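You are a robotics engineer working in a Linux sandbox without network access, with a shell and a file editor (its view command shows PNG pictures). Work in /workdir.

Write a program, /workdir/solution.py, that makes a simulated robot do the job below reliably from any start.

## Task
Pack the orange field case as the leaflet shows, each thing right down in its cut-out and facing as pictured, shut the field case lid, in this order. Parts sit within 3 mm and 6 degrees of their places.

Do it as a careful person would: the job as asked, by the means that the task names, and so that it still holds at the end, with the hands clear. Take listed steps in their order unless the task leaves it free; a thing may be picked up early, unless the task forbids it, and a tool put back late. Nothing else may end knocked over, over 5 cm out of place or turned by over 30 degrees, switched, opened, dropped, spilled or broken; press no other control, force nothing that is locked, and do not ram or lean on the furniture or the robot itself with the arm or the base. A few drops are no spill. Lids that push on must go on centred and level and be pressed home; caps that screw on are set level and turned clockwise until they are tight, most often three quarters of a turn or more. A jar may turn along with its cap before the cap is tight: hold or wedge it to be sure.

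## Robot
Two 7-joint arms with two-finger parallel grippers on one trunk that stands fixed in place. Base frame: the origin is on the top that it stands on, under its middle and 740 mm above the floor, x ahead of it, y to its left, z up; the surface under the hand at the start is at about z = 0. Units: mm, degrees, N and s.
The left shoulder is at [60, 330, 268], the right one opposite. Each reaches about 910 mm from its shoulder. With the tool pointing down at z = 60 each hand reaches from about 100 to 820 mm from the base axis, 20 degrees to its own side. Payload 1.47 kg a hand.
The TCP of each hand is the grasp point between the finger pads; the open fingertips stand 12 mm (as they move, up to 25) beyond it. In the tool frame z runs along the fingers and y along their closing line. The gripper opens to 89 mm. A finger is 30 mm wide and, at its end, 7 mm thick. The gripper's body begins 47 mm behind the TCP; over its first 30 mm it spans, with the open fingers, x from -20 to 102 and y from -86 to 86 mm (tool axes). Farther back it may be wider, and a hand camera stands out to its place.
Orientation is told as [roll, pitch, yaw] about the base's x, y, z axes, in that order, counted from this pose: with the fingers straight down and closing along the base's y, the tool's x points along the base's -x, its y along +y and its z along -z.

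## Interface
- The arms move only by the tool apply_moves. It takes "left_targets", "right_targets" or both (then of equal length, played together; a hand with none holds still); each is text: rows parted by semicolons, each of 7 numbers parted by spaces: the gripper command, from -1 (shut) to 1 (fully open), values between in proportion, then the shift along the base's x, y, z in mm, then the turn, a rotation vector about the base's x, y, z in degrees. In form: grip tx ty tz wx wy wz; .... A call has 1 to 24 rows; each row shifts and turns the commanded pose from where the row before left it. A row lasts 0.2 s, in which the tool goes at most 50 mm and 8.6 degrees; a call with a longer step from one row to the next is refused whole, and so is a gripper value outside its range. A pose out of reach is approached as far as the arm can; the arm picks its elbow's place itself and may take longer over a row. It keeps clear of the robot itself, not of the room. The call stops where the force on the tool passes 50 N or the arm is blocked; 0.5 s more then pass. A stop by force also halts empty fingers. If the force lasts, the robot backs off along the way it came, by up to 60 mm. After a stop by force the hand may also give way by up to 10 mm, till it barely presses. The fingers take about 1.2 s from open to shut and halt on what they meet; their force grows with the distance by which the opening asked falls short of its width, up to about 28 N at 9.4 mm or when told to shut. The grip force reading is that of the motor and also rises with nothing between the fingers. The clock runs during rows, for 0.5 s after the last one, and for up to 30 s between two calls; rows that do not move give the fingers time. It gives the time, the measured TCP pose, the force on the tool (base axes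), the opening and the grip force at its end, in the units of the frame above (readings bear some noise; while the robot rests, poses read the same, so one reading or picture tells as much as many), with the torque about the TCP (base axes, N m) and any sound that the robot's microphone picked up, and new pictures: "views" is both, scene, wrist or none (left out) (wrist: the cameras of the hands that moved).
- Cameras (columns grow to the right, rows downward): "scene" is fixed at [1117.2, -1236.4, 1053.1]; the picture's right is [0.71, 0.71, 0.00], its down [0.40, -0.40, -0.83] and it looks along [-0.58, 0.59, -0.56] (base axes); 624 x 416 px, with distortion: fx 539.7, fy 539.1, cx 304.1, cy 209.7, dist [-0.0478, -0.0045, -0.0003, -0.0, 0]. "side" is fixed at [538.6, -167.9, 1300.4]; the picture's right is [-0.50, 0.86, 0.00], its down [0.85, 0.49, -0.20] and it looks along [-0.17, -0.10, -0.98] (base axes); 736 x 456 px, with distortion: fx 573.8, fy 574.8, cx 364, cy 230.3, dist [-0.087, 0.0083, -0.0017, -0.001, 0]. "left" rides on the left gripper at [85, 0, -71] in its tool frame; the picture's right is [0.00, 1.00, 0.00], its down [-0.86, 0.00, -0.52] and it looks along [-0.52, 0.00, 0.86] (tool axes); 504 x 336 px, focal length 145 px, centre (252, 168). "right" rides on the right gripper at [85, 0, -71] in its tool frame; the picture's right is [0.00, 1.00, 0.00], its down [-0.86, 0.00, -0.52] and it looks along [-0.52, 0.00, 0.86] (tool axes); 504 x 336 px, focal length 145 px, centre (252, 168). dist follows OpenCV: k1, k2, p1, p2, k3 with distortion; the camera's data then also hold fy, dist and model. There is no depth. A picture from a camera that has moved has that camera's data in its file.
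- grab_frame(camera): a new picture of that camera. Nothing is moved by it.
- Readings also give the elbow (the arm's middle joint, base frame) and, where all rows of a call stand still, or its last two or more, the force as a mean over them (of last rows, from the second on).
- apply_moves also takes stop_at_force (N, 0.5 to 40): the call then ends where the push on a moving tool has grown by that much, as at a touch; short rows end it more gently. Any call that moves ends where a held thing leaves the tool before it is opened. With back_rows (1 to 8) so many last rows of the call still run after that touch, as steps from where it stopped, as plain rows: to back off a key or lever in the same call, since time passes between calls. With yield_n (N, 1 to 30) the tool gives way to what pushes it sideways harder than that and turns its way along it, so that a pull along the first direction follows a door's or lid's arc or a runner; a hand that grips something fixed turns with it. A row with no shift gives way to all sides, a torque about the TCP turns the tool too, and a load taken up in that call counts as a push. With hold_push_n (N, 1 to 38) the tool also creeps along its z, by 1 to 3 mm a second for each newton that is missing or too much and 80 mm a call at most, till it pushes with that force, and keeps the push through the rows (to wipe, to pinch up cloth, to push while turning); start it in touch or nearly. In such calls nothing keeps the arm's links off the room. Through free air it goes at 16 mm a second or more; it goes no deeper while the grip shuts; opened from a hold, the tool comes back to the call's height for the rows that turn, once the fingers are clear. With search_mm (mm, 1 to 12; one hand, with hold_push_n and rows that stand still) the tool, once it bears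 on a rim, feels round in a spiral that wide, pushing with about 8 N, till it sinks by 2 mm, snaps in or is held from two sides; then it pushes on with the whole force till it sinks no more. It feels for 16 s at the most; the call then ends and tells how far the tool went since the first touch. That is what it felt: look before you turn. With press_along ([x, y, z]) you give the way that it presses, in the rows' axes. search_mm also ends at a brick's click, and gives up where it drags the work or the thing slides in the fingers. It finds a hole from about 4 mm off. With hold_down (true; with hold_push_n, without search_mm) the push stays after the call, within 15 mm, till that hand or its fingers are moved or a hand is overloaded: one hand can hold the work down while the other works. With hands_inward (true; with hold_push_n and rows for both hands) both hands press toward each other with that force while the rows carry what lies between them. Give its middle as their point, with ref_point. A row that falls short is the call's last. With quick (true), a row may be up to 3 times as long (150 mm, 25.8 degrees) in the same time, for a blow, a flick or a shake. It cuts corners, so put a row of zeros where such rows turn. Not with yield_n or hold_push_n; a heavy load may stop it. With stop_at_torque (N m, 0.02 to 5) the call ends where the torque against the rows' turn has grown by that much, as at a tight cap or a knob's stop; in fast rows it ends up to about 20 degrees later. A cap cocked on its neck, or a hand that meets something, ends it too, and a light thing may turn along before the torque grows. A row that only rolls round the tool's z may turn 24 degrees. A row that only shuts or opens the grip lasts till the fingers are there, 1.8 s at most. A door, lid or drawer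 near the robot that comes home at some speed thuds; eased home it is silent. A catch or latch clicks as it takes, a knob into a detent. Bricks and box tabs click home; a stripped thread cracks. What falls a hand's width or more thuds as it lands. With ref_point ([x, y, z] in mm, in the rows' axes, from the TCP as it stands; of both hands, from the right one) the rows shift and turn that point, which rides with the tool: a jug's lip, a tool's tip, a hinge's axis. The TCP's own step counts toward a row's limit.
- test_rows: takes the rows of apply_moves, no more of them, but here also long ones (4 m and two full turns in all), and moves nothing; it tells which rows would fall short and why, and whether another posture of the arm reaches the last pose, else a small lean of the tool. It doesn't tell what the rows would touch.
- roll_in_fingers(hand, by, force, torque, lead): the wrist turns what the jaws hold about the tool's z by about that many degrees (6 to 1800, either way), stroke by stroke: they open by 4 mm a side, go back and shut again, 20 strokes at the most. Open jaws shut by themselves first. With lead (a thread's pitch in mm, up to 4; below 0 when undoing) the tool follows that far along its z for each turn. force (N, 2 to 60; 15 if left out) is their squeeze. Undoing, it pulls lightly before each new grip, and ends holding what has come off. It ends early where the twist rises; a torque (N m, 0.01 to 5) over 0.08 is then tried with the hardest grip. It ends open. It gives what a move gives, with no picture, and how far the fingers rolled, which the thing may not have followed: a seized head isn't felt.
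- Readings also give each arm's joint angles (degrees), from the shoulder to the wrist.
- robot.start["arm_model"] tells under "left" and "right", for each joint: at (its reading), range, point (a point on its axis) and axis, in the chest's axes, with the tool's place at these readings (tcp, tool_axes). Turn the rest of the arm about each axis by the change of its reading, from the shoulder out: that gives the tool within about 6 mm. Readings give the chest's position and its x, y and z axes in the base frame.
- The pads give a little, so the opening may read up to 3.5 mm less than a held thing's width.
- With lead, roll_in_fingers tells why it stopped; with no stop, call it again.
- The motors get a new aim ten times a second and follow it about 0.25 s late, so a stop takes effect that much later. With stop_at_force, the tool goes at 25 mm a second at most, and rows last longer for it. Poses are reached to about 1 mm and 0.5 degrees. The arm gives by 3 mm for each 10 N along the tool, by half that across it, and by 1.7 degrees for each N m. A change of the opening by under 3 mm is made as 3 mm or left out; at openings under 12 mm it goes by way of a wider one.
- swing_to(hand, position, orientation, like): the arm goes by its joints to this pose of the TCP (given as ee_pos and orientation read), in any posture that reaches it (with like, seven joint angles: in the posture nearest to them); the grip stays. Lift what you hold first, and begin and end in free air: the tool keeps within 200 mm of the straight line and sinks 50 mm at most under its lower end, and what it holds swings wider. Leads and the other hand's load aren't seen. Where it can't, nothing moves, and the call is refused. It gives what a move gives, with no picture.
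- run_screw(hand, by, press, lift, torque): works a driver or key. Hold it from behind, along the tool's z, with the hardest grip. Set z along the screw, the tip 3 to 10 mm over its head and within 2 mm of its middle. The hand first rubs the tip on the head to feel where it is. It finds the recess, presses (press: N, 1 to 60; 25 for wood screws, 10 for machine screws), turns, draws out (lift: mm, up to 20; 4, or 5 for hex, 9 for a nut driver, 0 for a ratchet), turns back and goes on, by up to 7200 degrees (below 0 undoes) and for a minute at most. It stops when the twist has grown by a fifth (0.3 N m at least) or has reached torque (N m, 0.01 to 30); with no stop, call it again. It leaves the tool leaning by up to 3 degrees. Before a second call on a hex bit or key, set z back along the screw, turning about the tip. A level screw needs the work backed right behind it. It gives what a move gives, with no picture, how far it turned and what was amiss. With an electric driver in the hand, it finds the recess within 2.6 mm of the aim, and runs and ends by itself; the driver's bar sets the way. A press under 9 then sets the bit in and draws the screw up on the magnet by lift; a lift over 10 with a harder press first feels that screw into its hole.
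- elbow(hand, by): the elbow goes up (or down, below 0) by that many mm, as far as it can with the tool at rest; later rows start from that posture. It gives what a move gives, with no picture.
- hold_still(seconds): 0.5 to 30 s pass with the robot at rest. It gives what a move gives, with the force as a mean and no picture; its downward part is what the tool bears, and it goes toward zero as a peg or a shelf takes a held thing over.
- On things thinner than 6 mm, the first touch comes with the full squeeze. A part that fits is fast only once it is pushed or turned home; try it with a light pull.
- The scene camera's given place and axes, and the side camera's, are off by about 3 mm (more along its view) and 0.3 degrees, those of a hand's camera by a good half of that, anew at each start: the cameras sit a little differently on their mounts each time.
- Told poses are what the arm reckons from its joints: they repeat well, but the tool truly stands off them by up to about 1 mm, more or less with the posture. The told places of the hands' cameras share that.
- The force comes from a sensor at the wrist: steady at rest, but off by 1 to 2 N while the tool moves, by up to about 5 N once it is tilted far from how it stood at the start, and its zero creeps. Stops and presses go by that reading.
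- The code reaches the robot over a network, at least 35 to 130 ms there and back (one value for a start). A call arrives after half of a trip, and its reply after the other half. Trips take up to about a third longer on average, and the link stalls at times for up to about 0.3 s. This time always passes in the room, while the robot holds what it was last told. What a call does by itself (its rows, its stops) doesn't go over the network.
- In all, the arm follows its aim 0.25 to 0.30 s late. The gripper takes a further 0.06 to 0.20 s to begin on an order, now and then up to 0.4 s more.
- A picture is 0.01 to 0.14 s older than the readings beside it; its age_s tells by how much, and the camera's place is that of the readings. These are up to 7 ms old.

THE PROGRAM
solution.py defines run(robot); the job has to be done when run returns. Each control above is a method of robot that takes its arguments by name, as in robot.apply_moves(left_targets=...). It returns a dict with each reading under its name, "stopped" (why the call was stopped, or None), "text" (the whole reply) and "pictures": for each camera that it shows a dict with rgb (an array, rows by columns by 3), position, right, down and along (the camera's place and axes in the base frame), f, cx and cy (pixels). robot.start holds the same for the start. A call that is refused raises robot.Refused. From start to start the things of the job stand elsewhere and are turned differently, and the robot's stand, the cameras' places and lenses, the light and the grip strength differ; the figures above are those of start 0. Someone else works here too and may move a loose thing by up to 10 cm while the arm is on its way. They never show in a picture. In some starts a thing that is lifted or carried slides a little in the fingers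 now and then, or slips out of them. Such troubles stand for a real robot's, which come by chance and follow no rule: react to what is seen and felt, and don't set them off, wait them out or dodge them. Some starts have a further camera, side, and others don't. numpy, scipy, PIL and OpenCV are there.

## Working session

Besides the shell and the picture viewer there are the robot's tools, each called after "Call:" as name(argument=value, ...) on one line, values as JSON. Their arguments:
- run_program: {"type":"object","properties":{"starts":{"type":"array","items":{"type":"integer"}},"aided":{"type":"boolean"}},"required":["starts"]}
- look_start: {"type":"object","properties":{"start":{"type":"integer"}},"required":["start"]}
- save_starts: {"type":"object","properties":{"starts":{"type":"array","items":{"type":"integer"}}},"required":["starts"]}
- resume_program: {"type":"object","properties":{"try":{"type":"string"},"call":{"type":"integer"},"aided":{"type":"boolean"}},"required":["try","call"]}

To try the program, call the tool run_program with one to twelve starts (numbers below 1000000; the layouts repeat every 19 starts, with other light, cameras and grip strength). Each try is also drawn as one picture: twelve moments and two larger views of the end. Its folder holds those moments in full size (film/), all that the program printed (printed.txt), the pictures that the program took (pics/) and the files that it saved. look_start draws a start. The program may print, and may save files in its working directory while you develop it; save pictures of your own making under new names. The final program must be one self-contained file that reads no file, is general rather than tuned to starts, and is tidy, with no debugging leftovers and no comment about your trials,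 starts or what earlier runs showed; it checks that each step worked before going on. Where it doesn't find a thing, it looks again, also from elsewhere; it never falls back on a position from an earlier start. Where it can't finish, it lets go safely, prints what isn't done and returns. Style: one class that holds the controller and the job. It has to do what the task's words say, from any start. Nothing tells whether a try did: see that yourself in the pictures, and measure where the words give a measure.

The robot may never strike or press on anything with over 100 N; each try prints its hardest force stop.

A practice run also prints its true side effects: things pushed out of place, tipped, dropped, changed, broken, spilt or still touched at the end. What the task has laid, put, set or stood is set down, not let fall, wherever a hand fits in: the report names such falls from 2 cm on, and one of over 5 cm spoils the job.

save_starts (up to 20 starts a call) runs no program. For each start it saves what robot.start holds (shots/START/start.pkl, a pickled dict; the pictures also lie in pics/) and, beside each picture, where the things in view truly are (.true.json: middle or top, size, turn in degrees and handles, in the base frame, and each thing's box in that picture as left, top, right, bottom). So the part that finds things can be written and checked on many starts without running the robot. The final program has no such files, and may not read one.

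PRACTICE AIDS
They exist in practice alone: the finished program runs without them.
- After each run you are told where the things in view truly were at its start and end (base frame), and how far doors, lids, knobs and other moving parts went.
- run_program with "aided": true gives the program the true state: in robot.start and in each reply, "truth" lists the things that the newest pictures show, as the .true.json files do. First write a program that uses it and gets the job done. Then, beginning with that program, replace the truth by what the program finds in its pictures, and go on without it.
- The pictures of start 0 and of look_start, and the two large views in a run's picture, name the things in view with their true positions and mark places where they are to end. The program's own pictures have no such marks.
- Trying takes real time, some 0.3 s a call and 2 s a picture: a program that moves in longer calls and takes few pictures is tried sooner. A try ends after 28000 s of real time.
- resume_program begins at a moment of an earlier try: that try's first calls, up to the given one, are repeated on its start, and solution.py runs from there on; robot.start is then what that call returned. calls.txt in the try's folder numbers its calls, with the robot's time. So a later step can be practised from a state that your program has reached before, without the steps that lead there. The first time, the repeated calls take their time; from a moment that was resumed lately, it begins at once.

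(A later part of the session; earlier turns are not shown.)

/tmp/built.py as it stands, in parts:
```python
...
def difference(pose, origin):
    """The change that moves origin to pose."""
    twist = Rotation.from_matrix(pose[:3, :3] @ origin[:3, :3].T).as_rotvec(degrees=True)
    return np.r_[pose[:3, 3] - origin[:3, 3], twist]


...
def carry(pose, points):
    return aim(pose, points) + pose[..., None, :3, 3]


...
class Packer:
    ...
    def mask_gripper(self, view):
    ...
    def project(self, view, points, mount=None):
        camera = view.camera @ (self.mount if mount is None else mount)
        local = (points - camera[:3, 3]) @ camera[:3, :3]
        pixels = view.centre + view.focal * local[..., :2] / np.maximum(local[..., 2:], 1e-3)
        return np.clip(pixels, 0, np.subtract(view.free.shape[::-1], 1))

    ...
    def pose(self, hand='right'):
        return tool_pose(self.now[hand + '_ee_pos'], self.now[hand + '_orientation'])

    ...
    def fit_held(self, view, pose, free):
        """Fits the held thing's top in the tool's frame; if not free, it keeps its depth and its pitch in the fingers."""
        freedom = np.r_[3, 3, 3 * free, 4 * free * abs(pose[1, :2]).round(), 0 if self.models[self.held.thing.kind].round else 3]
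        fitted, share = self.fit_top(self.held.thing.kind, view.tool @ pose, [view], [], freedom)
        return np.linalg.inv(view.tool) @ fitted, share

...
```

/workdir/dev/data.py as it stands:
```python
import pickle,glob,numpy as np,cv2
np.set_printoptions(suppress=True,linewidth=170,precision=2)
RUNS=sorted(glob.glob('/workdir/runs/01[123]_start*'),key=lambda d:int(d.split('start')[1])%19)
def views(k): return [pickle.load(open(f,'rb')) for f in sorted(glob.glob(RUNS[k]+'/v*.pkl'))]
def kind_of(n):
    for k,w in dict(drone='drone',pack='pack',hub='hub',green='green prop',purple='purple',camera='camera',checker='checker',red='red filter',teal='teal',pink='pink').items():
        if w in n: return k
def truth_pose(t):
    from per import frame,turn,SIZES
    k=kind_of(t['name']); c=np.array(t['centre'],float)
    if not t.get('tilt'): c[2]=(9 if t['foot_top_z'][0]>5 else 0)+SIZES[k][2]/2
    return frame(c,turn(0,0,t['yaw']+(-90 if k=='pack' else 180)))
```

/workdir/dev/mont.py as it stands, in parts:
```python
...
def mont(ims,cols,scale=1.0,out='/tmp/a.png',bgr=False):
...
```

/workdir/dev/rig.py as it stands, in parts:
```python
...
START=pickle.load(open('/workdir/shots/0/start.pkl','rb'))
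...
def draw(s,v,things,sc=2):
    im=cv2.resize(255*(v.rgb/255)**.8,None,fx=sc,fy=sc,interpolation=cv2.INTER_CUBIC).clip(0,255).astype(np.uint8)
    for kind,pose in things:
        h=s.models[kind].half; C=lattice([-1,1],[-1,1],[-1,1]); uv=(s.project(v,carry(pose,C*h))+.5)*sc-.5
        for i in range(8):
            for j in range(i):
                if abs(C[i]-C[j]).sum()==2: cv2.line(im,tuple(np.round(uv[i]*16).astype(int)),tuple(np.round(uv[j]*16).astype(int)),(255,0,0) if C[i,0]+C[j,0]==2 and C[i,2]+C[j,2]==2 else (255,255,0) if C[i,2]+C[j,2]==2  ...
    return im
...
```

Call:
run_program(starts=[2,3], aided=true)

```text
start 2: the program ran to its end; ended at 645 s after 426 calls; force stops 0; side effects: none; picture: runs/014_start2/film.png
truly, at the start (base frame, mm): folded travel drone middle [325.0, -525.0, 28.0], turned 90.0 degrees; spare flight pack middle [425.0, -605.0, 27.0], turned 90.0 degrees; spare flight pack middle [425.0, -553.0, 27.0], turned 90.0 degrees; spare flight pack middle [425.0, -501.0, 27.0], turned 90.0 degrees; spare flight pack middle [425.0, -449.0, 27.0], turned 90.0 degrees; green propeller box middle [315.0, 15.0, 28.0], turned 90.0 degrees; purple propeller box middle [370.0, 15.0, 28.0], turned 90.0 degrees; white action camera middle [494.0, -51.0, 30.0], turned 161.0 degrees; yellow cell checker middle [455.0, 82.0, 27.0], turned -8.0 degrees; red filter pot middle [417.0, -44.0, 28.0], turned 150.0 degrees; teal filter pot middle [244.0, 104.0, 14.0], turned -90.0 degrees; pink filter pot middle [531.0, 124.0, 28.0], turned 50.0 degrees; silver charging hub middle [587.0, -505.0, 11.0], turned -87.0 degrees; field case lid middle [268.0, -250.0, 156.0], turned to 102.0 degrees (shut 0.0, open 102.0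); orange field case middle [432.0, -250.0, 31.0], turned 90.0 degrees; green kit board middle [420.0, -250.0, 5.0], turned 90.0 degrees
truly, at the end (base frame, mm): folded travel drone middle [357.0, -326.0, 50.0], turned 90.0 degrees; spare flight pack middle [434.0, -262.0, 49.0], turned 90.0 degrees; spare flight pack middle [434.0, -300.0, 49.0], turned 90.0 degrees; spare flight pack middle [435.0, -338.0, 49.0], turned 91.0 degrees; spare flight pack middle [435.0, -376.0, 49.0], turned 90.0 degrees; green propeller box middle [315.0, 15.0, 28.0], turned 90.0 degrees; purple propeller box middle [370.0, 15.0, 28.0], turned 90.0 degrees; white action camera middle [494.0, -51.0, 30.0], turned 161.0 degrees; yellow cell checker middle [455.0, 82.0, 27.0], turned -8.0 degrees; red filter pot middle [417.0, -44.0, 28.0], turned 150.0 degrees; teal filter pot middle [244.0, 104.0, 14.0], turned -90.0 degrees; pink filter pot middle [531.0, 124.0, 28.0], turned 50.0 degrees; silver charging hub middle [446.0, -530.0, 57.0], turned 0.0 degrees; field case lid middle [268.0, -250.0, 156.0], turned to 102.0 degrees (shut 0.0, open 102.0); orange field case middle [432.0, -250.0, 31.0], turned 90.0 degrees; green kit board middle [420.0, -250.0, 5.0], turned 90.0 degrees
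truly, parts that move: field case lid turns from 0 (shut) to 102 (open) degrees: 102 at the start, 102 to 102 on the way, 102 at the end
0, 1.0]) [0.0, 38.0, 90.0] [0.98, 820.73, 0.29, 1.0, 0.26]
Trying again, as the hub is no longer where it was
 458 STEP hub right w 22.0 from [25.0, -280.0, 57.0] [1.0, -0.0, 0.0] [-0.0, -52.0, 178.0] to ([25.0, -280.0, 27.0], [0.0, 0.0, 1.0]) [0.0, 38.0, 90.0] [0.98, 818.44, 0.4, 1.0, 0.33]
Trying again, as the hub is no longer where it was
 477 STEP hub right w 22.0 from [28.0, -280.0, 57.0] [1.0, -0.0, 0.0] [-0.0, -52.0, 178.0] to ([25.0, -280.0, 27.0], [0.0, 0.0, 1.0]) [0.0, 38.0, 90.0] [0.99, 787.77, 0.37, 1.0, 0.31]
Trying again, as the hub is no longer where it was
 496 STEP hub right w 22.0 from [25.0, -280.0, 57.0] [1.0, -0.0, -0.0] [-0.0, -52.0, 177.0] to ([25.0, -280.0, 27.0], [0.0, 0.0, 1.0]) [0.0, 38.0, 90.0] [0.98, 884.08, 0.23, 1.0, 0.19]
Trying again, as the hub is no longer where it was
 516 STEP hub right w 22.0 from [26.0, -280.0, 57.0] [1.0, -0.0, 0.0] [-0.0, -52.0, 179.0] to ([25.0, -280.0, 27.0], [0.0, 0.0, 1.0]) [0.0, 38.0, 90.0] [0.98, 821.07, 0.4, 1.0, 0.37]
Trying again, as the hub is no longer where it was
 535 STEP hub right w 22.0 from [26.0, -280.0, 57.0] [1.0, -0.0, 0.0] [-0.0, -52.0, -180.0] to ([25.0, -280.0, 27.0], [0.0, 0.0, 1.0]) [0.0, 38.0, 90.0] [0.99, 825.09, 0.28, 1.0, 0.24]
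Trying again, as the hub is no longer where it was
 554 STEP hub right w 22.0 from [25.0, -280.0, 57.0] [1.0, -0.0, -0.0] [-0.0, -52.0, 178.0] to ([25.0, -280.0, 27.0], [0.0, 0.0, 1.0]) [0.0, 38.0, 90.0] [0.98, 870.04, 0.36, 1.0, 0.34]
Trying again, as the hub is no longer where it was
 574 STEP hub right w 22.0 from [28.0, -279.0, 57.0] [1.0, -0.0, -0.0] [-0.0, -52.0, 180.0] to ([25.0, -280.0, 27.0], [0.0, 0.0, 1.0]) [0.0, 38.0, 90.0] [0.99, 772.62, 0.46, 1.0, 0.4]
Trying again, as the hub is no longer where it was
 593 STEP hub right w 22.0 from [25.0, -280.0, 57.0] [1.0, -0.0, -0.0] [-0.0, -52.0, 178.0] to ([25.0, -280.0, 27.0], [0.0, 0.0, 1.0]) [0.0, 38.0, 90.0] [0.98, 878.62, 0.32, 1.0, 0.29]
Trying again, as the hub is no longer where it was
 612 STEP hub right w 22.0 from [27.0, -280.0, 57.0] [1.0, -0.0, 0.0] [-0.0, -52.0, -179.0] to ([25.0, -280.0, 27.0], [0.0, 0.0, 1.0]) [0.0, 38.0, 90.0] [0.98, 759.41, 0.35, 1.0, 0.28]
Trying again, as the hub is no longer where it was
 631 STEP hub right w 22.0 from [28.0, -280.0, 57.0] [1.0, 0.0, 0.0] [0.0, -52.0, -179.0] to ([25.0, -280.0, 27.0], [0.0, 0.0, 1.0]) [0.0, 38.0, 90.0] [0.97, 821.95, 0.49, 1.0, 0.41]
Trying again, as the hub is no longer where it was
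Not done: the hub could not be packed

start 3: the program ran to its end; ended at 1021 s after 696 calls; force stops 0; side effects: none; picture: runs/014_start3/film.png
truly, at the start (base frame, mm): folded travel drone middle [325.0, -525.0, 28.0], turned 90.0 degrees; spare flight pack middle [425.0, -605.0, 27.0], turned 90.0 degrees; spare flight pack middle [425.0, -553.0, 27.0], turned 90.0 degrees; spare flight pack middle [425.0, -501.0, 27.0], turned 90.0 degrees; spare flight pack middle [425.0, -449.0, 27.0], turned 90.0 degrees; green propeller box middle [315.0, 15.0, 28.0], turned 90.0 degrees; purple propeller box middle [385.0, 47.0, 28.0], turned -101.0 degrees; white action camera middle [577.0, 37.0, 26.0], turned -154.0 degrees; yellow cell checker middle [456.0, 91.0, 27.0], turned 16.0 degrees; red filter pot middle [377.0, 139.0, 28.0], turned 120.0 degrees; teal filter pot middle [430.0, -52.0, 28.0], turned 104.0 degrees; pink filter pot middle [506.0, 170.0, 14.0], turned -3.0 degrees; silver charging hub middle [555.0, -584.0, 27.0], turned -176.0 degrees; field case lid middle [268.0, -250.0, 156.0], turned to 102.0 degrees (shut 0.0, open 102.0); field case leaflet middle [125.0, -623.0, 133.0], turned 97.0 degrees
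truly, at the end (base frame, mm): folded travel drone middle [357.0, -325.0, 50.0], turned 90.0 degrees; spare flight pack middle [434.0, -261.0, 49.0], turned 91.0 degrees; spare flight pack middle [434.0, -299.0, 49.0], turned 90.0 degrees; spare flight pack middle [435.0, -338.0, 49.0], turned 90.0 degrees; spare flight pack middle [435.0, -375.0, 49.0], turned 90.0 degrees; green propeller box middle [338.0, -173.0, 50.0], turned 90.0 degrees; purple propeller box middle [378.0, -173.0, 50.0], turned -90.0 degrees; white action camera middle [426.0, -203.0, 52.0], turned 91.0 degrees; yellow cell checker middle [426.0, -139.0, 49.0], turned 91.0 degrees; red filter pot middle [367.0, 168.0, 14.0], turned -172.0 degrees; teal filter pot middle [430.0, -52.0, 28.0], turned 104.0 degrees; pink filter pot middle [506.0, 170.0, 14.0], turned -3.0 degrees; silver charging hub middle [500.0, -319.0, 49.0], turned -90.0 degrees; field case lid middle [267.0, -250.0, 156.0], turned to 102.0 degrees (shut 0.0, open 102.0); orange field case middle [431.0, -249.0, 31.0], turned 90.0 degrees; green kit board middle [420.0, -250.0, 5.0], turned 90.0 degrees
truly, parts that move: field case lid turns from 0 (shut) to 102 (open) degrees: 102 at the start, 102 to 102 on the way, 102 at the end
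25   grip [0.36, 0.17, 0.0, 0.0, 0.0, -0.0] 0.8 w 28.1 TRUE-EST [0.8, 0.7, -0.0] y120.0 T1
 632   hover [0.25, 0.73, 0.0, 0.0, 0.0, -0.0] 0.69 w 28.1 TRUE-EST [0.4, 1.4, 0.1] y57.0 T1
 632   slid [0.0, 0.0, 0.0, 0.0, 0.0, 0.0] 0.69 w 28.1 TRUE-EST [2.2, 1.3, 1.8] y57.0 T1
 632   case [-0.24, 0.09, -0.05] 1.0
 640   lower 18.13 [[-0.2, 0.0, 0.5], [0.01, -0.04, 0.01]] J [-24, 7, 39, 134, -8, 40, 20]
 642   case [0.17, 0.05, -0.1] 1.0
 642   rim [0.0, 0.0, 0.0, 0.0, 0.0, 0.0] 0.67 w 28.1 TRUE-EST [0.8, 1.1, 0.3] y57.0 T1
 648   lower 19.31 [[-0.7, 0.1, 0.8], [-0.02, 0.0, 0.01]] J [-24, 7, 39, 135, -8, 40, 21]
 649   case [-0.14, 0.03, 0.04] 1.0
 649   rim [0.0, 0.0, 0.0, 0.0, 0.0, 0.0] 0.81 w 28.1 TRUE-EST [0.3, 0.8, -0.3] y57.0 T1
 655   lower 20.09 [[-0.7, -0.1, 0.7], [-0.02, 0.03, 0.0]] J [-24, 7, 39, 135, -6, 40, 19]
 656   case [-0.19, -0.23, 0.01] 1.0
 656   rim [0.0, 0.0, 0.0, 0.0, 0.0, 0.0] 0.33 w 28.1 TRUE-EST [1.4, 3.1, -0.4] y57.0 T0
 662   lower 21.0 [[-0.1, 0.2, 0.8], [-0.06, -0.01, 0.0]] J [-23, 7, 39, 134, -7, 40, 21]
 663   case [0.29, 0.28, 0.03] 1.0
 663   rim [0.0, 0.0, 0.0, 0.0, 0.0, 0.0] 0.61 w 28.1 TRUE-EST [2.9, 4.9, -0.3] y57.0 T0
 667   lower 19.9 [[-0.2, 0.1, 0.5], [-0.01, -0.02, 0.0]] J [-23, 7, 39, 134, -7, 40, 21]
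 668   case [-0.09, -0.14, -0.01] 1.0
 668   rim [0.0, 0.0, 0.0, 0.0, 0.0, 0.0] 0.5 w 28.1 TRUE-EST [4.3, 5.4, 0.1] y57.0 T0
 674   lower 19.87 [[-0.2, 0.2, 0.7], [0.0, 0.02, 0.01]] J [-23, 7, 38, 134, -7, 39, 20]
 675   case [-0.29, -0.06, 0.02] 1.0
 675   rim [0.0, 0.0, 0.0, 0.0, 0.0, 0.0] 0.39 w 28.1 TRUE-EST [4.1, 5.9, -0.4] y57.0 T1
Trying again, as the red pot does not go into its cut-out
Trying again, as the red pot can not be grasped
Trying again, as the red pot can not be grasped
Trying again, as the red pot can not be grasped
Trying again, as the red pot can not be grasped
Trying again, as the red pot can not be grasped
Trying again, as the red pot can not be grasped
Trying again, as the red pot can not be grasped
Trying again, as the red pot can not be grasped
Trying again, as the red pot can not be grasped
Trying again, as the red pot can not be grasped
Trying again, as the red pot can not be grasped
 944   measure pink pot (True, np.False_) [0.97, 690.6, 0.14, 1.0, -0.04] v 150
Trying again, as the red pot can not be grasped
Trying again, as the red pot can not be grasped
Trying again, as the red pot can not be grasped
Trying again, as the red pot can not be grasped
Not done: the red pot could not be packed
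```

```bash
cd /workdir/runs; cut -c1-190 014_start3/printed.txt | head -110
```

```text
  72 STEP drone right w 55.0 from [-95.0, -275.0, 28.0] [-0.0, -0.0, 1.0] [0.0, -0.0, 90.0] to 0 [0.0, 0.0, 90.0] [0.75, 4533.83, 0.36, 1.0, 0.73]
  89   grip [0.2, 0.03, 0.0, -0.0, 0.0, 0.36] 0.68 w 55.1 TRUE-EST [0.5, 1.1, -0.0] y90.0 T0
  96   hover [0.12, -0.15, 0.0, 0.0, -0.0, -0.17] 0.69 w 55.1 TRUE-EST [-0.0, 1.5, -0.5] y90.0 T0
  96   case [0.06, 0.33, 0.04] 1.0
 102   lower 0.2 [[0.2, 0.1, -0.1], [-0.02, 0.02, 0.0]] J [-21, -18, 24, 163, 13, 35, 82]
 105   seat [-0.11, 0.05, -0.13] 0.75 0.3100000023841858
 116 STEP pack right w 19.0 from [5.0, -199.0, 27.0] [-0.0, 0.0, 1.0] [-0.0, -0.0, -180.0] to 1 [0.0, 0.0, -180.0] [0.94, 1448.91, 0.86, 1.0, 0.86]
 133   grip [-0.31, 1.09, -0.0, 0.0, 0.0, -0.7] 0.73 w 19.1 TRUE-EST [0.4, 1.8, 0.5] y90.0 T1
 137   hover [0.2, -0.67, 0.0, -0.0, 0.0, 0.64] 0.88 w 19.1 TRUE-EST [0.3, 0.8, -0.2] y89.0 T1
 137   case [-0.31, -0.36, -0.04] 1.0
 146   lower 0.1 [[0.3, -0.1, 1.1], [0.02, 0.06, -0.01]] J [-30, -2, 24, 147, 1, 35, -8]
 149   seat [-0.0, 0.25, -0.17] 0.99 0.4399999976158142
 156 STEP pack right w 19.0 from [5.0, -251.0, 27.0] [-0.0, -0.0, 1.0] [0.0, -0.0, -180.0] to 2 [0.0, 0.0, -180.0] [0.92, 1444.93, 0.85, 1.0, 0.85]
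 175   grip [-0.44, 0.96, -0.0, 0.0, -0.0, -0.4] 0.76 w 19.1 TRUE-EST [0.5, 1.2, 0.5] y90.0 T1
 180   hover [0.29, -1.07, 0.0, -0.0, 0.0, 1.88] 0.85 w 19.1 TRUE-EST [0.2, 0.6, 0.1] y90.0 T2
 180   slid [0.0, 0.0, 0.0, 0.0, 0.0, 0.0] 0.97 w 19.1 TRUE-EST [0.3, 2.5, -0.9] y90.0 T2
 180   case [0.15, -0.11, -0.03] 1.0
 187   lower 21.42 [[-0.3, 0.0, 1.5], [-0.01, 0.08, 0.03]] J [-34, -8, 33, 148, 7, 38, -4]
 188   case [-0.04, 0.19, 0.04] 0.97
 188   rim [0.0, 0.0, 0.0, 0.0, 0.0, 0.0] 0.74 w 19.1 TRUE-EST [1.8, 1.2, 0.7] y89.0 T2
 196   lower 18.6 [[0.2, -0.7, 1.8], [-0.07, -0.05, 0.05]] J [-34, -7, 33, 148, 6, 37, -5]
 197   case [-0.13, -0.16, -0.02] 1.0
 197   rim [0.0, 0.0, 0.0, 0.0, 0.0, 0.0] 0.76 w 19.1 TRUE-EST [0.3, 1.1, -1.0] y89.0 T2
 200   lower 21.3 [[-0.2, 0.1, 1.1], [0.01, 0.04, 0.0]] J [-33, -8, 33, 148, 7, 37, -6]
 201   case [0.07, 0.14, -0.01] 1.0
 201   rim [0.0, 0.0, 0.0, 0.0, 0.0, 0.0] 0.92 w 19.1 TRUE-EST [1.4, 1.3, 0.6] y90.0 T2
 208   lower 20.0 [[-0.3, -0.1, 1.7], [0.03, 0.06, 0.01]] J [-33, -7, 33, 148, 6, 37, -5]
 209   case [-0.37, 0.05, 0.01] 0.99
 209   rim [0.0, 0.0, 0.0, 0.0, 0.0, 0.0] 0.76 w 19.1 TRUE-EST [2.1, 1.1, 0.8] y89.0 T2
 219   lower 0.1 [[-0.3, -0.1, 1.8], [0.01, 0.13, 0.01]] J [-33, -4, 32, 149, 4, 34, -4]
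 221   seat [0.38, -0.99, 0.12] 1.0 0.4300000071525574
 230 STEP pack right w 19.0 from [5.0, -303.0, 27.0] [-0.0, -0.0, 1.0] [0.0, -0.0, -180.0] to 3 [0.0, 0.0, -180.0] [0.93, 1445.6, 0.79, 1.0, 0.79]
 247   grip [-0.23, 0.46, 0.0, 0.0, -0.0, 0.34] 0.76 w 19.1 TRUE-EST [0.4, 1.2, 0.5] y90.0 T1
 253   hover [-0.04, -0.43, 0.0, 0.0, 0.0, 1.15] 0.88 w 18.8 TRUE-EST [0.4, 0.4, 0.5] y90.0 T1
 253   slid [0.0, 0.0, 0.0, 0.0, 0.0, 0.0] 0.97 w 18.8 TRUE-EST [-0.4, 1.6, -0.2] y90.0 T1
 253   case [0.47, -0.39, 0.02] 1.0
 262   lower 1.07 [[0.0, -0.3, 1.6], [-0.04, -0.1, 0.04]] J [-38, -3, 43, 147, 3, 36, 2]
 265   seat [-1.05, 0.95, -0.03] 1.0 0.41999998688697815
 272 STEP pack right w 19.0 from [5.0, -355.0, 27.0] [0.0, -0.0, 1.0] [0.0, 0.0, -180.0] to 4 [0.0, 0.0, -180.0] [0.94, 1191.78, 0.48, 1.0, 0.48]
 292   grip [-0.26, 0.01, -0.0, -0.0, 0.0, 1.34] 0.94 w 19.1 TRUE-EST [0.5, 0.3, 0.5] y90.0 T0
Trying again, as the pack slipped out of the fingers
 322   search pack [9.0, -215.0, 27.0] v 55
 332 STEP pack right w 19.0 from [9.0, -216.0, 27.0] [-0.0, -0.0, 1.0] [0.0, -0.0, -179.0] to 4 [0.0, 0.0, -180.0] [0.93, 1450.9, 0.81, 1.0, 0.81]
 353   grip [-0.26, 0.67, 0.0, -0.0, 0.0, -0.27] 0.82 w 19.1 TRUE-EST [0.6, 1.5, 0.5] y91.0 T2
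 358   hover [-0.08, 0.26, 0.0, -0.0, 0.0, -0.13] 0.92 w 19.1 TRUE-EST [0.7, 1.1, 0.4] y90.0 T2
 358   case [-0.16, 0.28, -0.02] 1.0
 368   lower 0.1 [[-0.7, -0.3, 1.7], [-0.07, -0.03, 0.04]] J [-56, -3, 66, 146, 5, 36, 6]
 370   seat [0.19, 0.5, 0.4] 1.0 0.4000000059604645
 378 STEP hub right w 22.0 from [135.0, -334.0, 27.0] [0.0, -0.0, 1.0] [-0.0, -0.0, -176.0] to 5 [0.0, 0.0, -90.0] [0.95, 1979.8, 0.98, 1.0, 0.98]
 395   grip [-0.17, 0.64, -0.0, 0.0, 0.0, -0.22] 0.95 w 22.0 TRUE-EST [0.7, 1.2, 0.0] y-176.0 T1
 401   hover [0.31, -0.45, 0.0, -0.0, -0.0, 0.22] 0.96 w 22.0 TRUE-EST [0.0, 0.8, 0.4] y-90.0 T1
 401   case [0.04, -0.2, -0.0] 1.0
 410   lower 0.1 [[0.5, 0.2, 1.4], [-0.07, 0.03, 0.0]] J [-66, 22, 68, 133, -31, 42, -66]
 412   seat [-0.66, 0.11, -0.1] 1.0 0.5600000023841858
 425 STEP green box right w 22.0 from [-105.0, 265.0, 28.0] [0.0, -0.0, 1.0] [-0.0, -0.0, -90.0] to 6 [0.0, 0.0, -90.0] [0.89, 2423.32, 1.06, 1.0, 1.06]
 450   grip [-0.05, -0.1, 0.0, -0.0, -0.0, -0.22] 0.97 w 22.0 TRUE-EST [0.2, 0.8, 0.5] y90.0 T0
 456   hover [-0.51, 0.02, 0.0, -0.0, -0.0, -0.04] 0.95 w 22.0 TRUE-EST [0.6, 1.5, 0.6] y90.0 T0
 456   case [0.18, 0.5, 0.05] 1.0
 465   lower -0.2 [[0.1, -0.1, 1.3], [-0.06, 0.0, 0.02]] J [-89, 27, 114, 156, -38, 42, -33]
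 468   seat [-0.09, 0.57, -0.43] 1.0 0.5199999809265137
 476 STEP purple box right w 22.0 from [-35.0, 297.0, 28.0] [0.0, -0.0, 1.0] [-0.0, -0.0, -101.0] to 7 [0.0, 0.0, -90.0] [0.99, 2074.49, 0.54, 1.0, 0.54]
 494   grip [-0.3, -0.13, -0.0, 0.0, 0.0, -0.28] 1.0 w 22.0 TRUE-EST [-0.2, 1.0, 0.5] y-101.0 T0
 498   hover [2.11, -0.0, 0.0, -0.0, 0.0, 0.01] 0.72 w 22.0 TRUE-EST [0.7, -1.6, -4.8] y-90.0 T1
 498   slid [0.0, 0.0, 0.0, 0.0, 0.0, 0.0] 0.86 w 22.0 TRUE-EST [0.8, 0.7, 0.3] y-90.0 T1
 498   case [-0.93, 0.61, 0.41] 1.0
 505   lower -0.31 [[0.2, 0.0, 0.8], [0.0, 0.02, -0.01]] J [-84, 19, 108, 150, -29, 40, -42]
 507   seat [-0.01, 0.52, -0.23] 1.0 0.5400000214576721
 514 STEP camera right w 44.0 from [157.0, 287.0, 26.0] [-0.23, 0.1, 0.97] [-14.0, 6.0, -66.0] to 8 [0.0, 0.0, -179.0] [0.88, 1102.14, 0.99, 0.0, 0.99]
 532   grip [0.45, -0.31, -0.0, 0.0, 0.0, 0.79] 0.85 w 44.1 TRUE-EST [0.2, 0.7, -0.0] y-154.0 T14
 540   hover [0.03, 0.92, -0.0, -0.0, -0.0, -1.73] 0.67 w 44.1 TRUE-EST [-0.1, 0.9, 0.2] y91.0 T1
 540   slid [0.0, 0.0, 0.0, 0.0, 0.0, 0.0] 0.75 w 44.1 TRUE-EST [-1.9, 0.9, -1.0] y91.0 T1
 540   case [-0.07, -0.46, -0.06] 1.0
 551   lower 1.52 [[-0.1, -0.1, 2.3], [-0.01, -0.02, 0.0]] J [-37, 0, 56, 145, 1, 36, 18]
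 554   seat [-0.74, 0.94, 0.42] 0.99 0.5600000023841858
 561 STEP checker right w 26.0 from [36.0, 341.0, 27.0] [0.0, 0.0, 1.0] [0.0, -0.0, -165.0] to 9 [0.0, 0.0, -90.0] [0.85, 1205.98, 0.44, 1.0, 0.44]
 579   grip [0.5, 0.66, -0.0, -0.0, 0.0, -0.26] 0.89 w 26.1 TRUE-EST [-0.2, 1.0, -0.0] y16.0 T0
 585   hover [-0.5, -0.89, 0.0, 0.0, 0.0, 0.04] 0.98 w 26.1 TRUE-EST [0.6, 1.2, 0.5] y90.0 T0
 585   slid [0.0, 0.0, 0.0, 0.0, 0.0, 0.0] 1.0 w 26.1 TRUE-EST [0.6, 2.6, 1.4] y90.0 T0
 585   case [0.06, -0.1, 0.07] 1.0
 596   lower -0.29 [[0.0, -1.7, 1.0], [-0.09, -0.01, -0.01]] J [-48, 14, 75, 140, -20, 38, -48]
 598   seat [0.13, 0.44, 0.21] 0.98 0.5099999904632568
 606 STEP red pot right w 28.0 from [-43.0, 388.0, 28.0] [0.0, 0.0, 1.0] [0.0, -0.0, -116.0] to 10 [0.0, 0.0, -179.0] [0.93, 596.22, 0.86, 1.0, 0.86]
 625   grip [0.36, 0.17, 0.0, 0.0, 0.0, -0.0] 0.8 w 28.1 TRUE-EST [0.8, 0.7, -0.0] y120.0 T1
 632   hover [0.25, 0.73, 0.0, 0.0, 0.0, -0.0] 0.69 w 28.1 TRUE-EST [0.4, 1.4, 0.1] y57.0 T1
 632   slid [0.0, 0.0, 0.0, 0.0, 0.0, 0.0] 0.69 w 28.1 TRUE-EST [2.2, 1.3, 1.8] y57.0 T1
 632   case [-0.24, 0.09, -0.05] 1.0
 640   lower 18.13 [[-0.2, 0.0, 0.5], [0.01, -0.04, 0.01]] J [-24, 7, 39, 134, -8, 40, 20]
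 642   case [0.17, 0.05, -0.1] 1.0
 642   rim [0.0, 0.0, 0.0, 0.0, 0.0, 0.0] 0.67 w 28.1 TRUE-EST [0.8, 1.1, 0.3] y57.0 T1
 648   lower 19.31 [[-0.7, 0.1, 0.8], [-0.02, 0.0, 0.01]] J [-24, 7, 39, 135, -8, 40, 21]
 649   case [-0.14, 0.03, 0.04] 1.0
 649   rim [0.0, 0.0, 0.0, 0.0, 0.0, 0.0] 0.81 w 28.1 TRUE-EST [0.3, 0.8, -0.3] y57.0 T1
 655   lower 20.09 [[-0.7, -0.1, 0.7], [-0.02, 0.03, 0.0]] J [-24, 7, 39, 135, -6, 40, 19]
 656   case [-0.19, -0.23, 0.01] 1.0
 656   rim [0.0, 0.0, 0.0, 0.0, 0.0, 0.0] 0.33 w 28.1 TRUE-EST [1.4, 3.1, -0.4] y57.0 T0
 662   lower 21.0 [[-0.1, 0.2, 0.8], [-0.06, -0.01, 0.0]] J [-23, 7, 39, 134, -7, 40, 21]
 663   case [0.29, 0.28, 0.03] 1.0
 663   rim [0.0, 0.0, 0.0, 0.0, 0.0, 0.0] 0.61 w 28.1 TRUE-EST [2.9, 4.9, -0.3] y57.0 T0
 667   lower 19.9 [[-0.2, 0.1, 0.5], [-0.01, -0.02, 0.0]] J [-23, 7, 39, 134, -7, 40, 21]
 668   case [-0.09, -0.14, -0.01] 1.0
 668   rim [0.0, 0.0, 0.0, 0.0, 0.0, 0.0] 0.5 w 28.1 TRUE-EST [4.3, 5.4, 0.1] y57.0 T0
 674   lower 19.87 [[-0.2, 0.2, 0.7], [0.0, 0.02, 0.01]] J [-23, 7, 38, 134, -7, 39, 20]
 675   case [-0.29, -0.06, 0.02] 1.0
 675   rim [0.0, 0.0, 0.0, 0.0, 0.0, 0.0] 0.39 w 28.1 TRUE-EST [4.1, 5.9, -0.4] y57.0 T1
Trying again, as the red pot does not go into its cut-out
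Trying again, as the red pot can not be grasped
Trying again, as the red pot can not be grasped
Trying again, as the red pot can not be grasped
Trying again, as the red pot can not be grasped
Trying again, as the red pot can not be grasped
```

```bash
cd /workdir/dev; cat mont.py; cat > rv.py <<'E'
from rig import *
def load(run,n):
    d=pickle.load(open('/workdir/runs/%s/v%03d.pkl'%(run,n),'rb'))
    s=load.s=getattr(load,'s',None) or Packer(types.SimpleNamespace(start=START))
    s.case,s.board,s.mount,s.white=d['case'],d['board'],d['mount'],d['white']; s.now.update(d['now'])
    s.things=[Record(**t) for t in d['things']]
    v=Record(**d['view']); v.rgb=v.rgb.astype(np.float32); v.shares=None; s.mask_gripper(v); v.tag=d['tag']; v.truth=d['truth']; v.time=d['time']
    s.held=None
    if d['held']:
        h=Record(**d['held']); c=[t for t in s.things if t.kind==h.thing and t.slot is None and t.pose is not None]
        h.thing=min(c,key=lambda t:np.linalg.norm(t.pose-h.origin)); s.held=h
    return s,v
def count(run): return len(glob.glob('/workdir/runs/%s/v*.pkl'%run))
def tags(run): return [pickle.load(open('/workdir/runs/%s/v%03d.pkl'%(run,n),'rb'))['tag'] for n in range(1,count(run)+1)]
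def crop(s,v,centre,r=60,sc=4,pts=None,dots=None):
    c=np.round(s.project(v,centre)).astype(int); o=c-r
    M=np.array([[sc,0,(.5-o[0])*sc-.5],[0,sc,(.5-o[1])*sc-.5]],float)
    im=cv2.warpAffine(255*(v.rgb/255)**.8,M,(2*r*sc,2*r*sc),flags=cv2.INTER_CUBIC).clip(0,255).astype(np.uint8)
    for P,col in ((pts,(255,0,0)),(dots,(255,255,0))):
        if P is not None:
            for p in P: cv2.circle(im,tuple(np.round((M[:,:2]@p+M[:,2])*16).astype(int)),16,col,-1,cv2.LINE_AA,4)
    return im
E
cat > q1.py <<'E'
from rv import *
run='014_start3'; ims=[]
for n,t in enumerate(tags(run),1):
    if t in('note_hold','insert') and len(ims)<12 and n>20:
        s,v=load(run,n)
        if s.held.thing.kind=='pack' and len(ims)>=4: continue
        if s.held.thing.kind in('hub','green box','purple box'): continue
        P=s.held.pose.copy(); P[1,3]=0
        k=s.held.thing.kind; pose,share=s.fit_held(v,P,False); fit,m=s.dbg_fit
        pts=s.project(v,carry(v.tool@P,s.models[k].edges[0]))
        ims.append(crop(s,v,(v.tool@P@[0,0,18,1])[:3]+v.tool[:3,0]*8,42,4,pts,m[0][1])); print(n,t,k,np.round(difference(pose,P),2),round(share,2))
mont(ims,4)
E
python q1.py
```

```text
import sys,cv2,numpy as np
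def mont(ims,cols,scale=1.0,out='/tmp/a.png',bgr=False):
    ims=[cv2.resize(i,None,fx=scale,fy=scale,interpolation=cv2.INTER_CUBIC) if scale!=1 else i for i in ims]
    h=max(i.shape[0] for i in ims); w=max(i.shape[1] for i in ims)
    rows=(len(ims)+cols-1)//cols
    W=np.zeros((rows*h,cols*w,3),np.uint8)
    for k,i in enumerate(ims):
        if i.ndim==2: i=np.dstack([i]*3)
        W[k//cols*h:k//cols*h+i.shape[0],k%cols*w:k%cols*w+i.shape[1]]=np.clip(i,0,255)
    cv2.imwrite(out,W if bgr else W[...,::-1])
if __name__=='__main__':
    mont([cv2.imread(f) for f in sys.argv[3:]],int(sys.argv[1]),float(sys.argv[2]),bgr=True)
24 note_hold pack [-0.31  1.09 -0.    0.    0.   -0.7 ] 0.73
25 insert pack [ 0.18  0.21  0.   -0.    0.    1.01] 0.82
30 note_hold pack [-0.44  0.96 -0.    0.   -0.   -0.4 ] 0.76
31 insert pack [ 0.29 -0.11  0.   -0.   -0.    1.88] 0.82
83 note_hold camera [ 0.45 -0.31 -0.    0.    0.    0.79] 0.85
84 insert camera [ 0.03  0.61 -0.   -0.   -0.   -1.75] 0.67
89 note_hold checker [ 0.5   0.66 -0.   -0.    0.   -0.26] 0.89
90 insert checker [-0.5  -0.23  0.    0.    0.    0.04] 0.98
95 note_hold red pot [ 0.36  0.17  0.    0.    0.   -0.  ] 0.8
96 insert red pot [ 0.25  0.9   0.    0.    0.   -0.  ] 0.69
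97 insert red pot [-0.14 -3.5  -0.    0.    0.    0.  ] 0.27
98 insert red pot [ 0.39  0.57  0.   -0.    0.   -0.  ] 0.75
```

View /tmp/a.png

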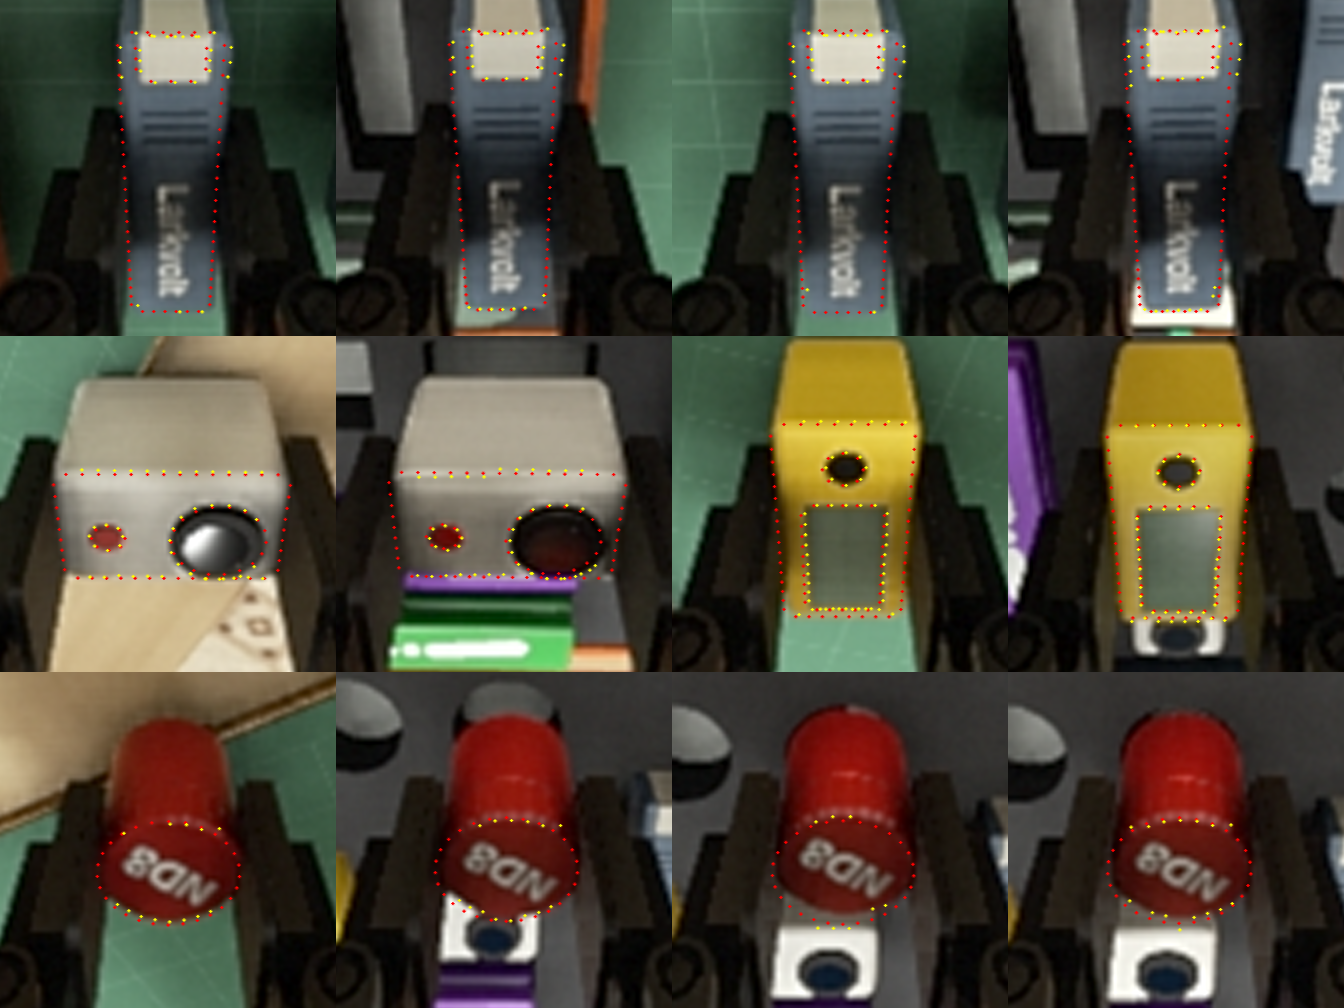

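```bash
cd /workdir/runs; grep -n "STEP hub\|Trying\|measure\|search" 014_start2/printed.txt | cut -c1-200 | head -8; grep -c lower 014_start2/printed.txt; grep "lower\|seat\|hover\|slid" 014_start2/printed.txt | cut -c1-130; cd ../dev; cat > q2.py <<'E'
from rv import *
run='014_start2'; ims=[]; T=tags(run); print([(n,t[:6]) for n,t in enumerate(T,1)][42:66])
for n in range(48,60):
    s,v=load(run,n); th=[t for t in s.things if t.kind=='hub'][0]
    im=draw(s,v,[('hub',th.pose)],2); c=np.round(2*s.project(v,th.pose[:3,3])).astype(int); im=np.pad(im,((170,170),(170,170),(0,0)))[c[1]:c[1]+340,c[0]:c[0]+340]
    cv2.putText(im,'%d %s'%(n,v.tag),(5,15),0,.5,(255,255,0)); ims.append(im)
mont(ims,4)
E
python q2.py
```

```text
1:  36   search red pot None v 14
34: 300 STEP hub right w 36.0 from [168.0, -255.0, 11.0] [-0.0, 1.0, -0.0] [0.0, 0.0, 94.0] to ([25.0, -280.0, 20.0], [0.0, 1.0, 0.0]) [-0.0, 0.0, 90.0] [0.95, 2700.5, 0.49, 1.0, 0.45]
35: 339 STEP hub right w 36.0 from [25.0, -281.0, 20.0] [0.0, 1.0, 0.0] [-0.0, 38.0, 91.0] to ([25.0, -280.0, 57.0], [1.0, 0.0, 0.0]) [-0.0, -52.0, 90.0] [0.98, 2535.69, 0.33, 1.0, 0.31]
36: 380 STEP hub right w 22.0 from [25.0, -280.0, 57.0] [1.0, -0.0, -0.0] [-0.0, -52.0, 178.0] to ([25.0, -280.0, 27.0], [0.0, 0.0, 1.0]) [0.0, 38.0, 90.0] [0.99, 859.07, 0.46, 1.0, 0.42]
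37:Trying again, as the hub is no longer where it was
38: 399 STEP hub right w 22.0 from [25.0, -280.0, 57.0] [1.0, -0.0, 0.0] [-0.0, -52.0, -180.0] to ([25.0, -280.0, 27.0], [0.0, 0.0, 1.0]) [0.0, 38.0, 90.0] [0.99, 842.44, 0.36, 1.0, 0.3]
39:Trying again, as the hub is no longer where it was
40: 418 STEP hub right w 22.0 from [25.0, -279.0, 57.0] [1.0, -0.0, 0.0] [-0.0, -52.0, 178.0] to ([25.0, -280.0, 27.0], [0.0, 0.0, 1.0]) [0.0, 38.0, 90.0] [0.98, 819.25, 0.4, 1.0, 0.34]
5
 119   hover [-0.94, -0.07, 0.0, -0.0, 0.0, -0.27] 0.72 w 55.2 TRUE-EST [-0.0, -1.1, -0.4] y90.0 T0
 119   slid [0.0, 0.0, 0.0, 0.0, 0.0, 0.0] 0.82 w 55.2 TRUE-EST [0.0, -1.1, -0.3] y90.0 T0
 126   lower 0.12 [[-0.3, 0.0, 1.8], [-0.05, -0.04, 0.0]] J [-24, -18, 28, 162, 15, 35, 80]
 128   seat [-0.19, 0.08, -0.05] 0.74 0.3199999928474426
 160   hover [-0.07, 0.21, 0.0, -0.0, 0.0, -0.36] 0.9 w 18.8 TRUE-EST [-0.3, -0.1, 0.6] y90.0 T0
 168   lower -0.1 [[0.0, 0.0, 1.8], [0.0, 0.1, -0.01]] J [-34, -2, 27, 147, 2, 35, -9]
 171   seat [-0.12, 0.42, -0.63] 1.0 0.3799999952316284
 201   hover [-0.19, -0.33, -0.0, 0.0, -0.0, -0.22] 0.73 w 18.8 TRUE-EST [0.4, -0.0, -0.2] y91.0 T0
 210   lower 0.41 [[-0.7, 0.5, 1.1], [0.06, -0.08, -0.05]] J [-30, -2, 29, 147, 2, 35, -4]
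 213   seat [-0.09, -0.41, 0.37] 1.0 0.3799999952316284
 244   hover [0.45, -0.31, -0.0, 0.0, -0.0, 0.41] 1.0 w 18.8 TRUE-EST [-0.2, 0.6, 0.1] y90.0 T1
 252   lower 0.4 [[-0.3, 0.0, 1.7], [-0.04, 0.04, 0.0]] J [-35, -3, 40, 148, 4, 35, 1]
 255   seat [-0.38, -0.44, 0.67] 1.0 0.3700000047683716
 282   hover [-0.05, -0.57, 0.0, 0.01, -0.0, 0.77] 0.9 w 18.8 TRUE-EST [-0.3, -0.3, 0.4] y89.0 T1
 282   slid [0.0, 0.0, 0.0, 0.0, 0.0, 0.0] 0.97 w 18.8 TRUE-EST [-1.1, -0.2, 0.0] y89.0 T1
 290   lower 0.68 [[0.0, -0.2, 1.4], [-0.02, -0.06, 0.01]] J [-50, -2, 60, 146, 3, 36, 8]
 292   seat [-0.61, 0.48, 0.11] 1.0 0.36000001430511475
[(43, 'look_a'), (44, 'pick'), (45, 'note_h'), (46, 'insert'), (47, 'pack'), (48, 'look_a'), (49, 'look_a'), (50, 'pick'), (51, 'note_h'), (52, 'insert'), (53, 'pack'), (54, 'look_a'), (55, 'look_a'), (56, 'pick'), (57, 'look_a'), (58, 'look_a'), (59, 'pick'), (60, 'look_a'), (61, 'look_a'), (62, 'pick'), (63, 'look_a'), (64, 'look_a'), (65, 'pick'), (66, 'look_a')]
```

View /tmp/a.png

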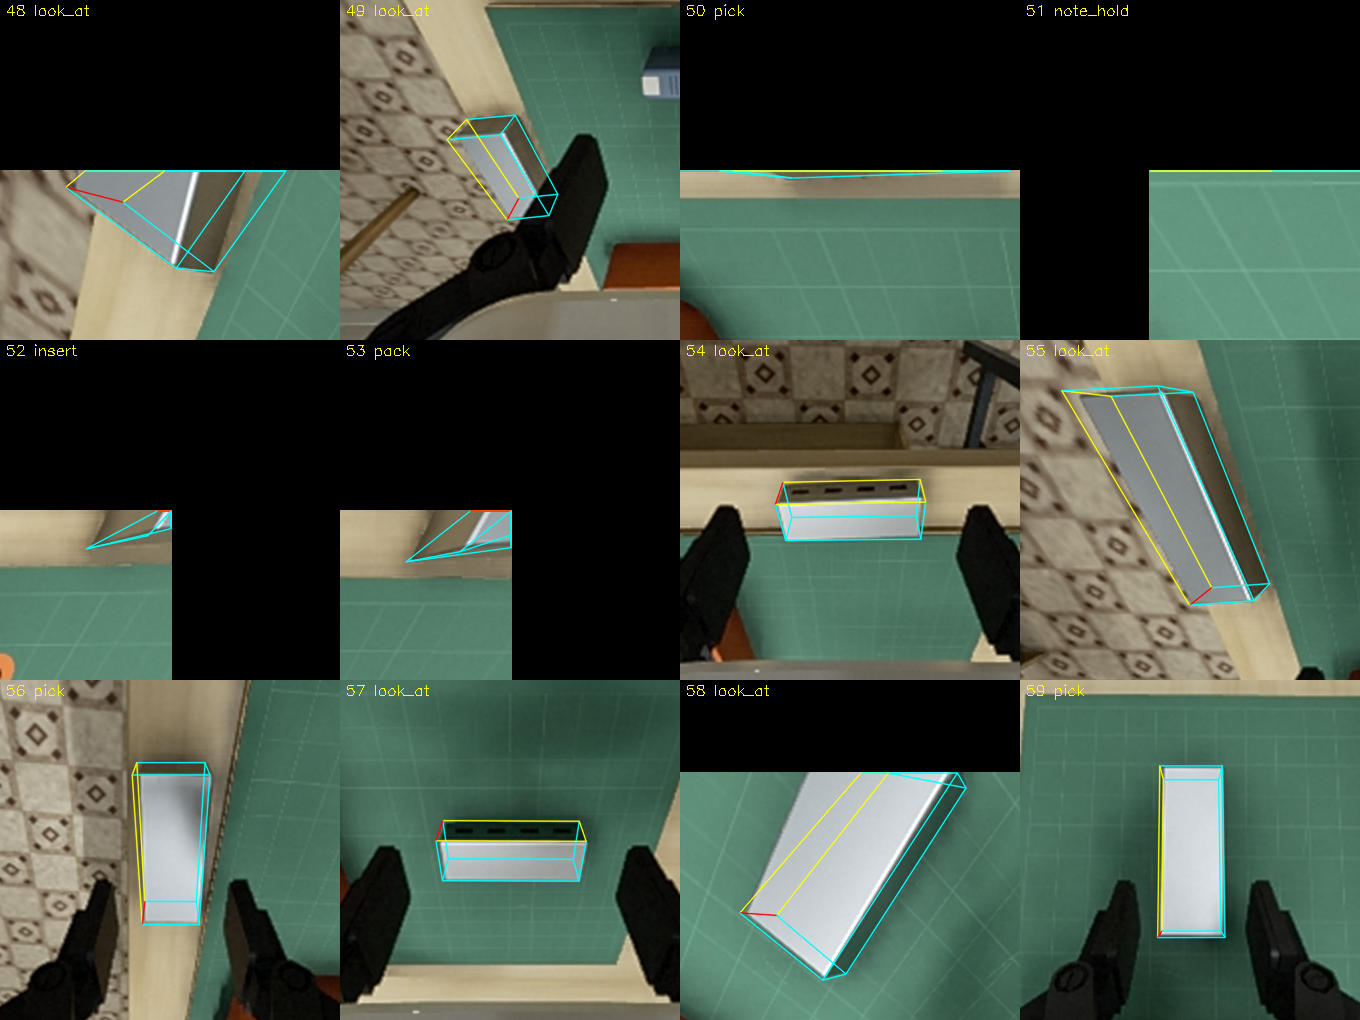

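```bash
cd /workdir/dev; sed -i 's/range(48,60)/range(60,68)/' q2.py; sed -i 's/^    im=draw(s,v,\[(.hub.,th.pose)\],2);.*$/    im=draw(s,v,[("hub",th.pose)],1) ; im=cv2.resize(im,None,fx=.8,fy=.8)/' q2.py; sed -i 's/mont(ims,4)/mont(ims,3)/' q2.py; python q2.py >/dev/null
```

```text
(no output)
```

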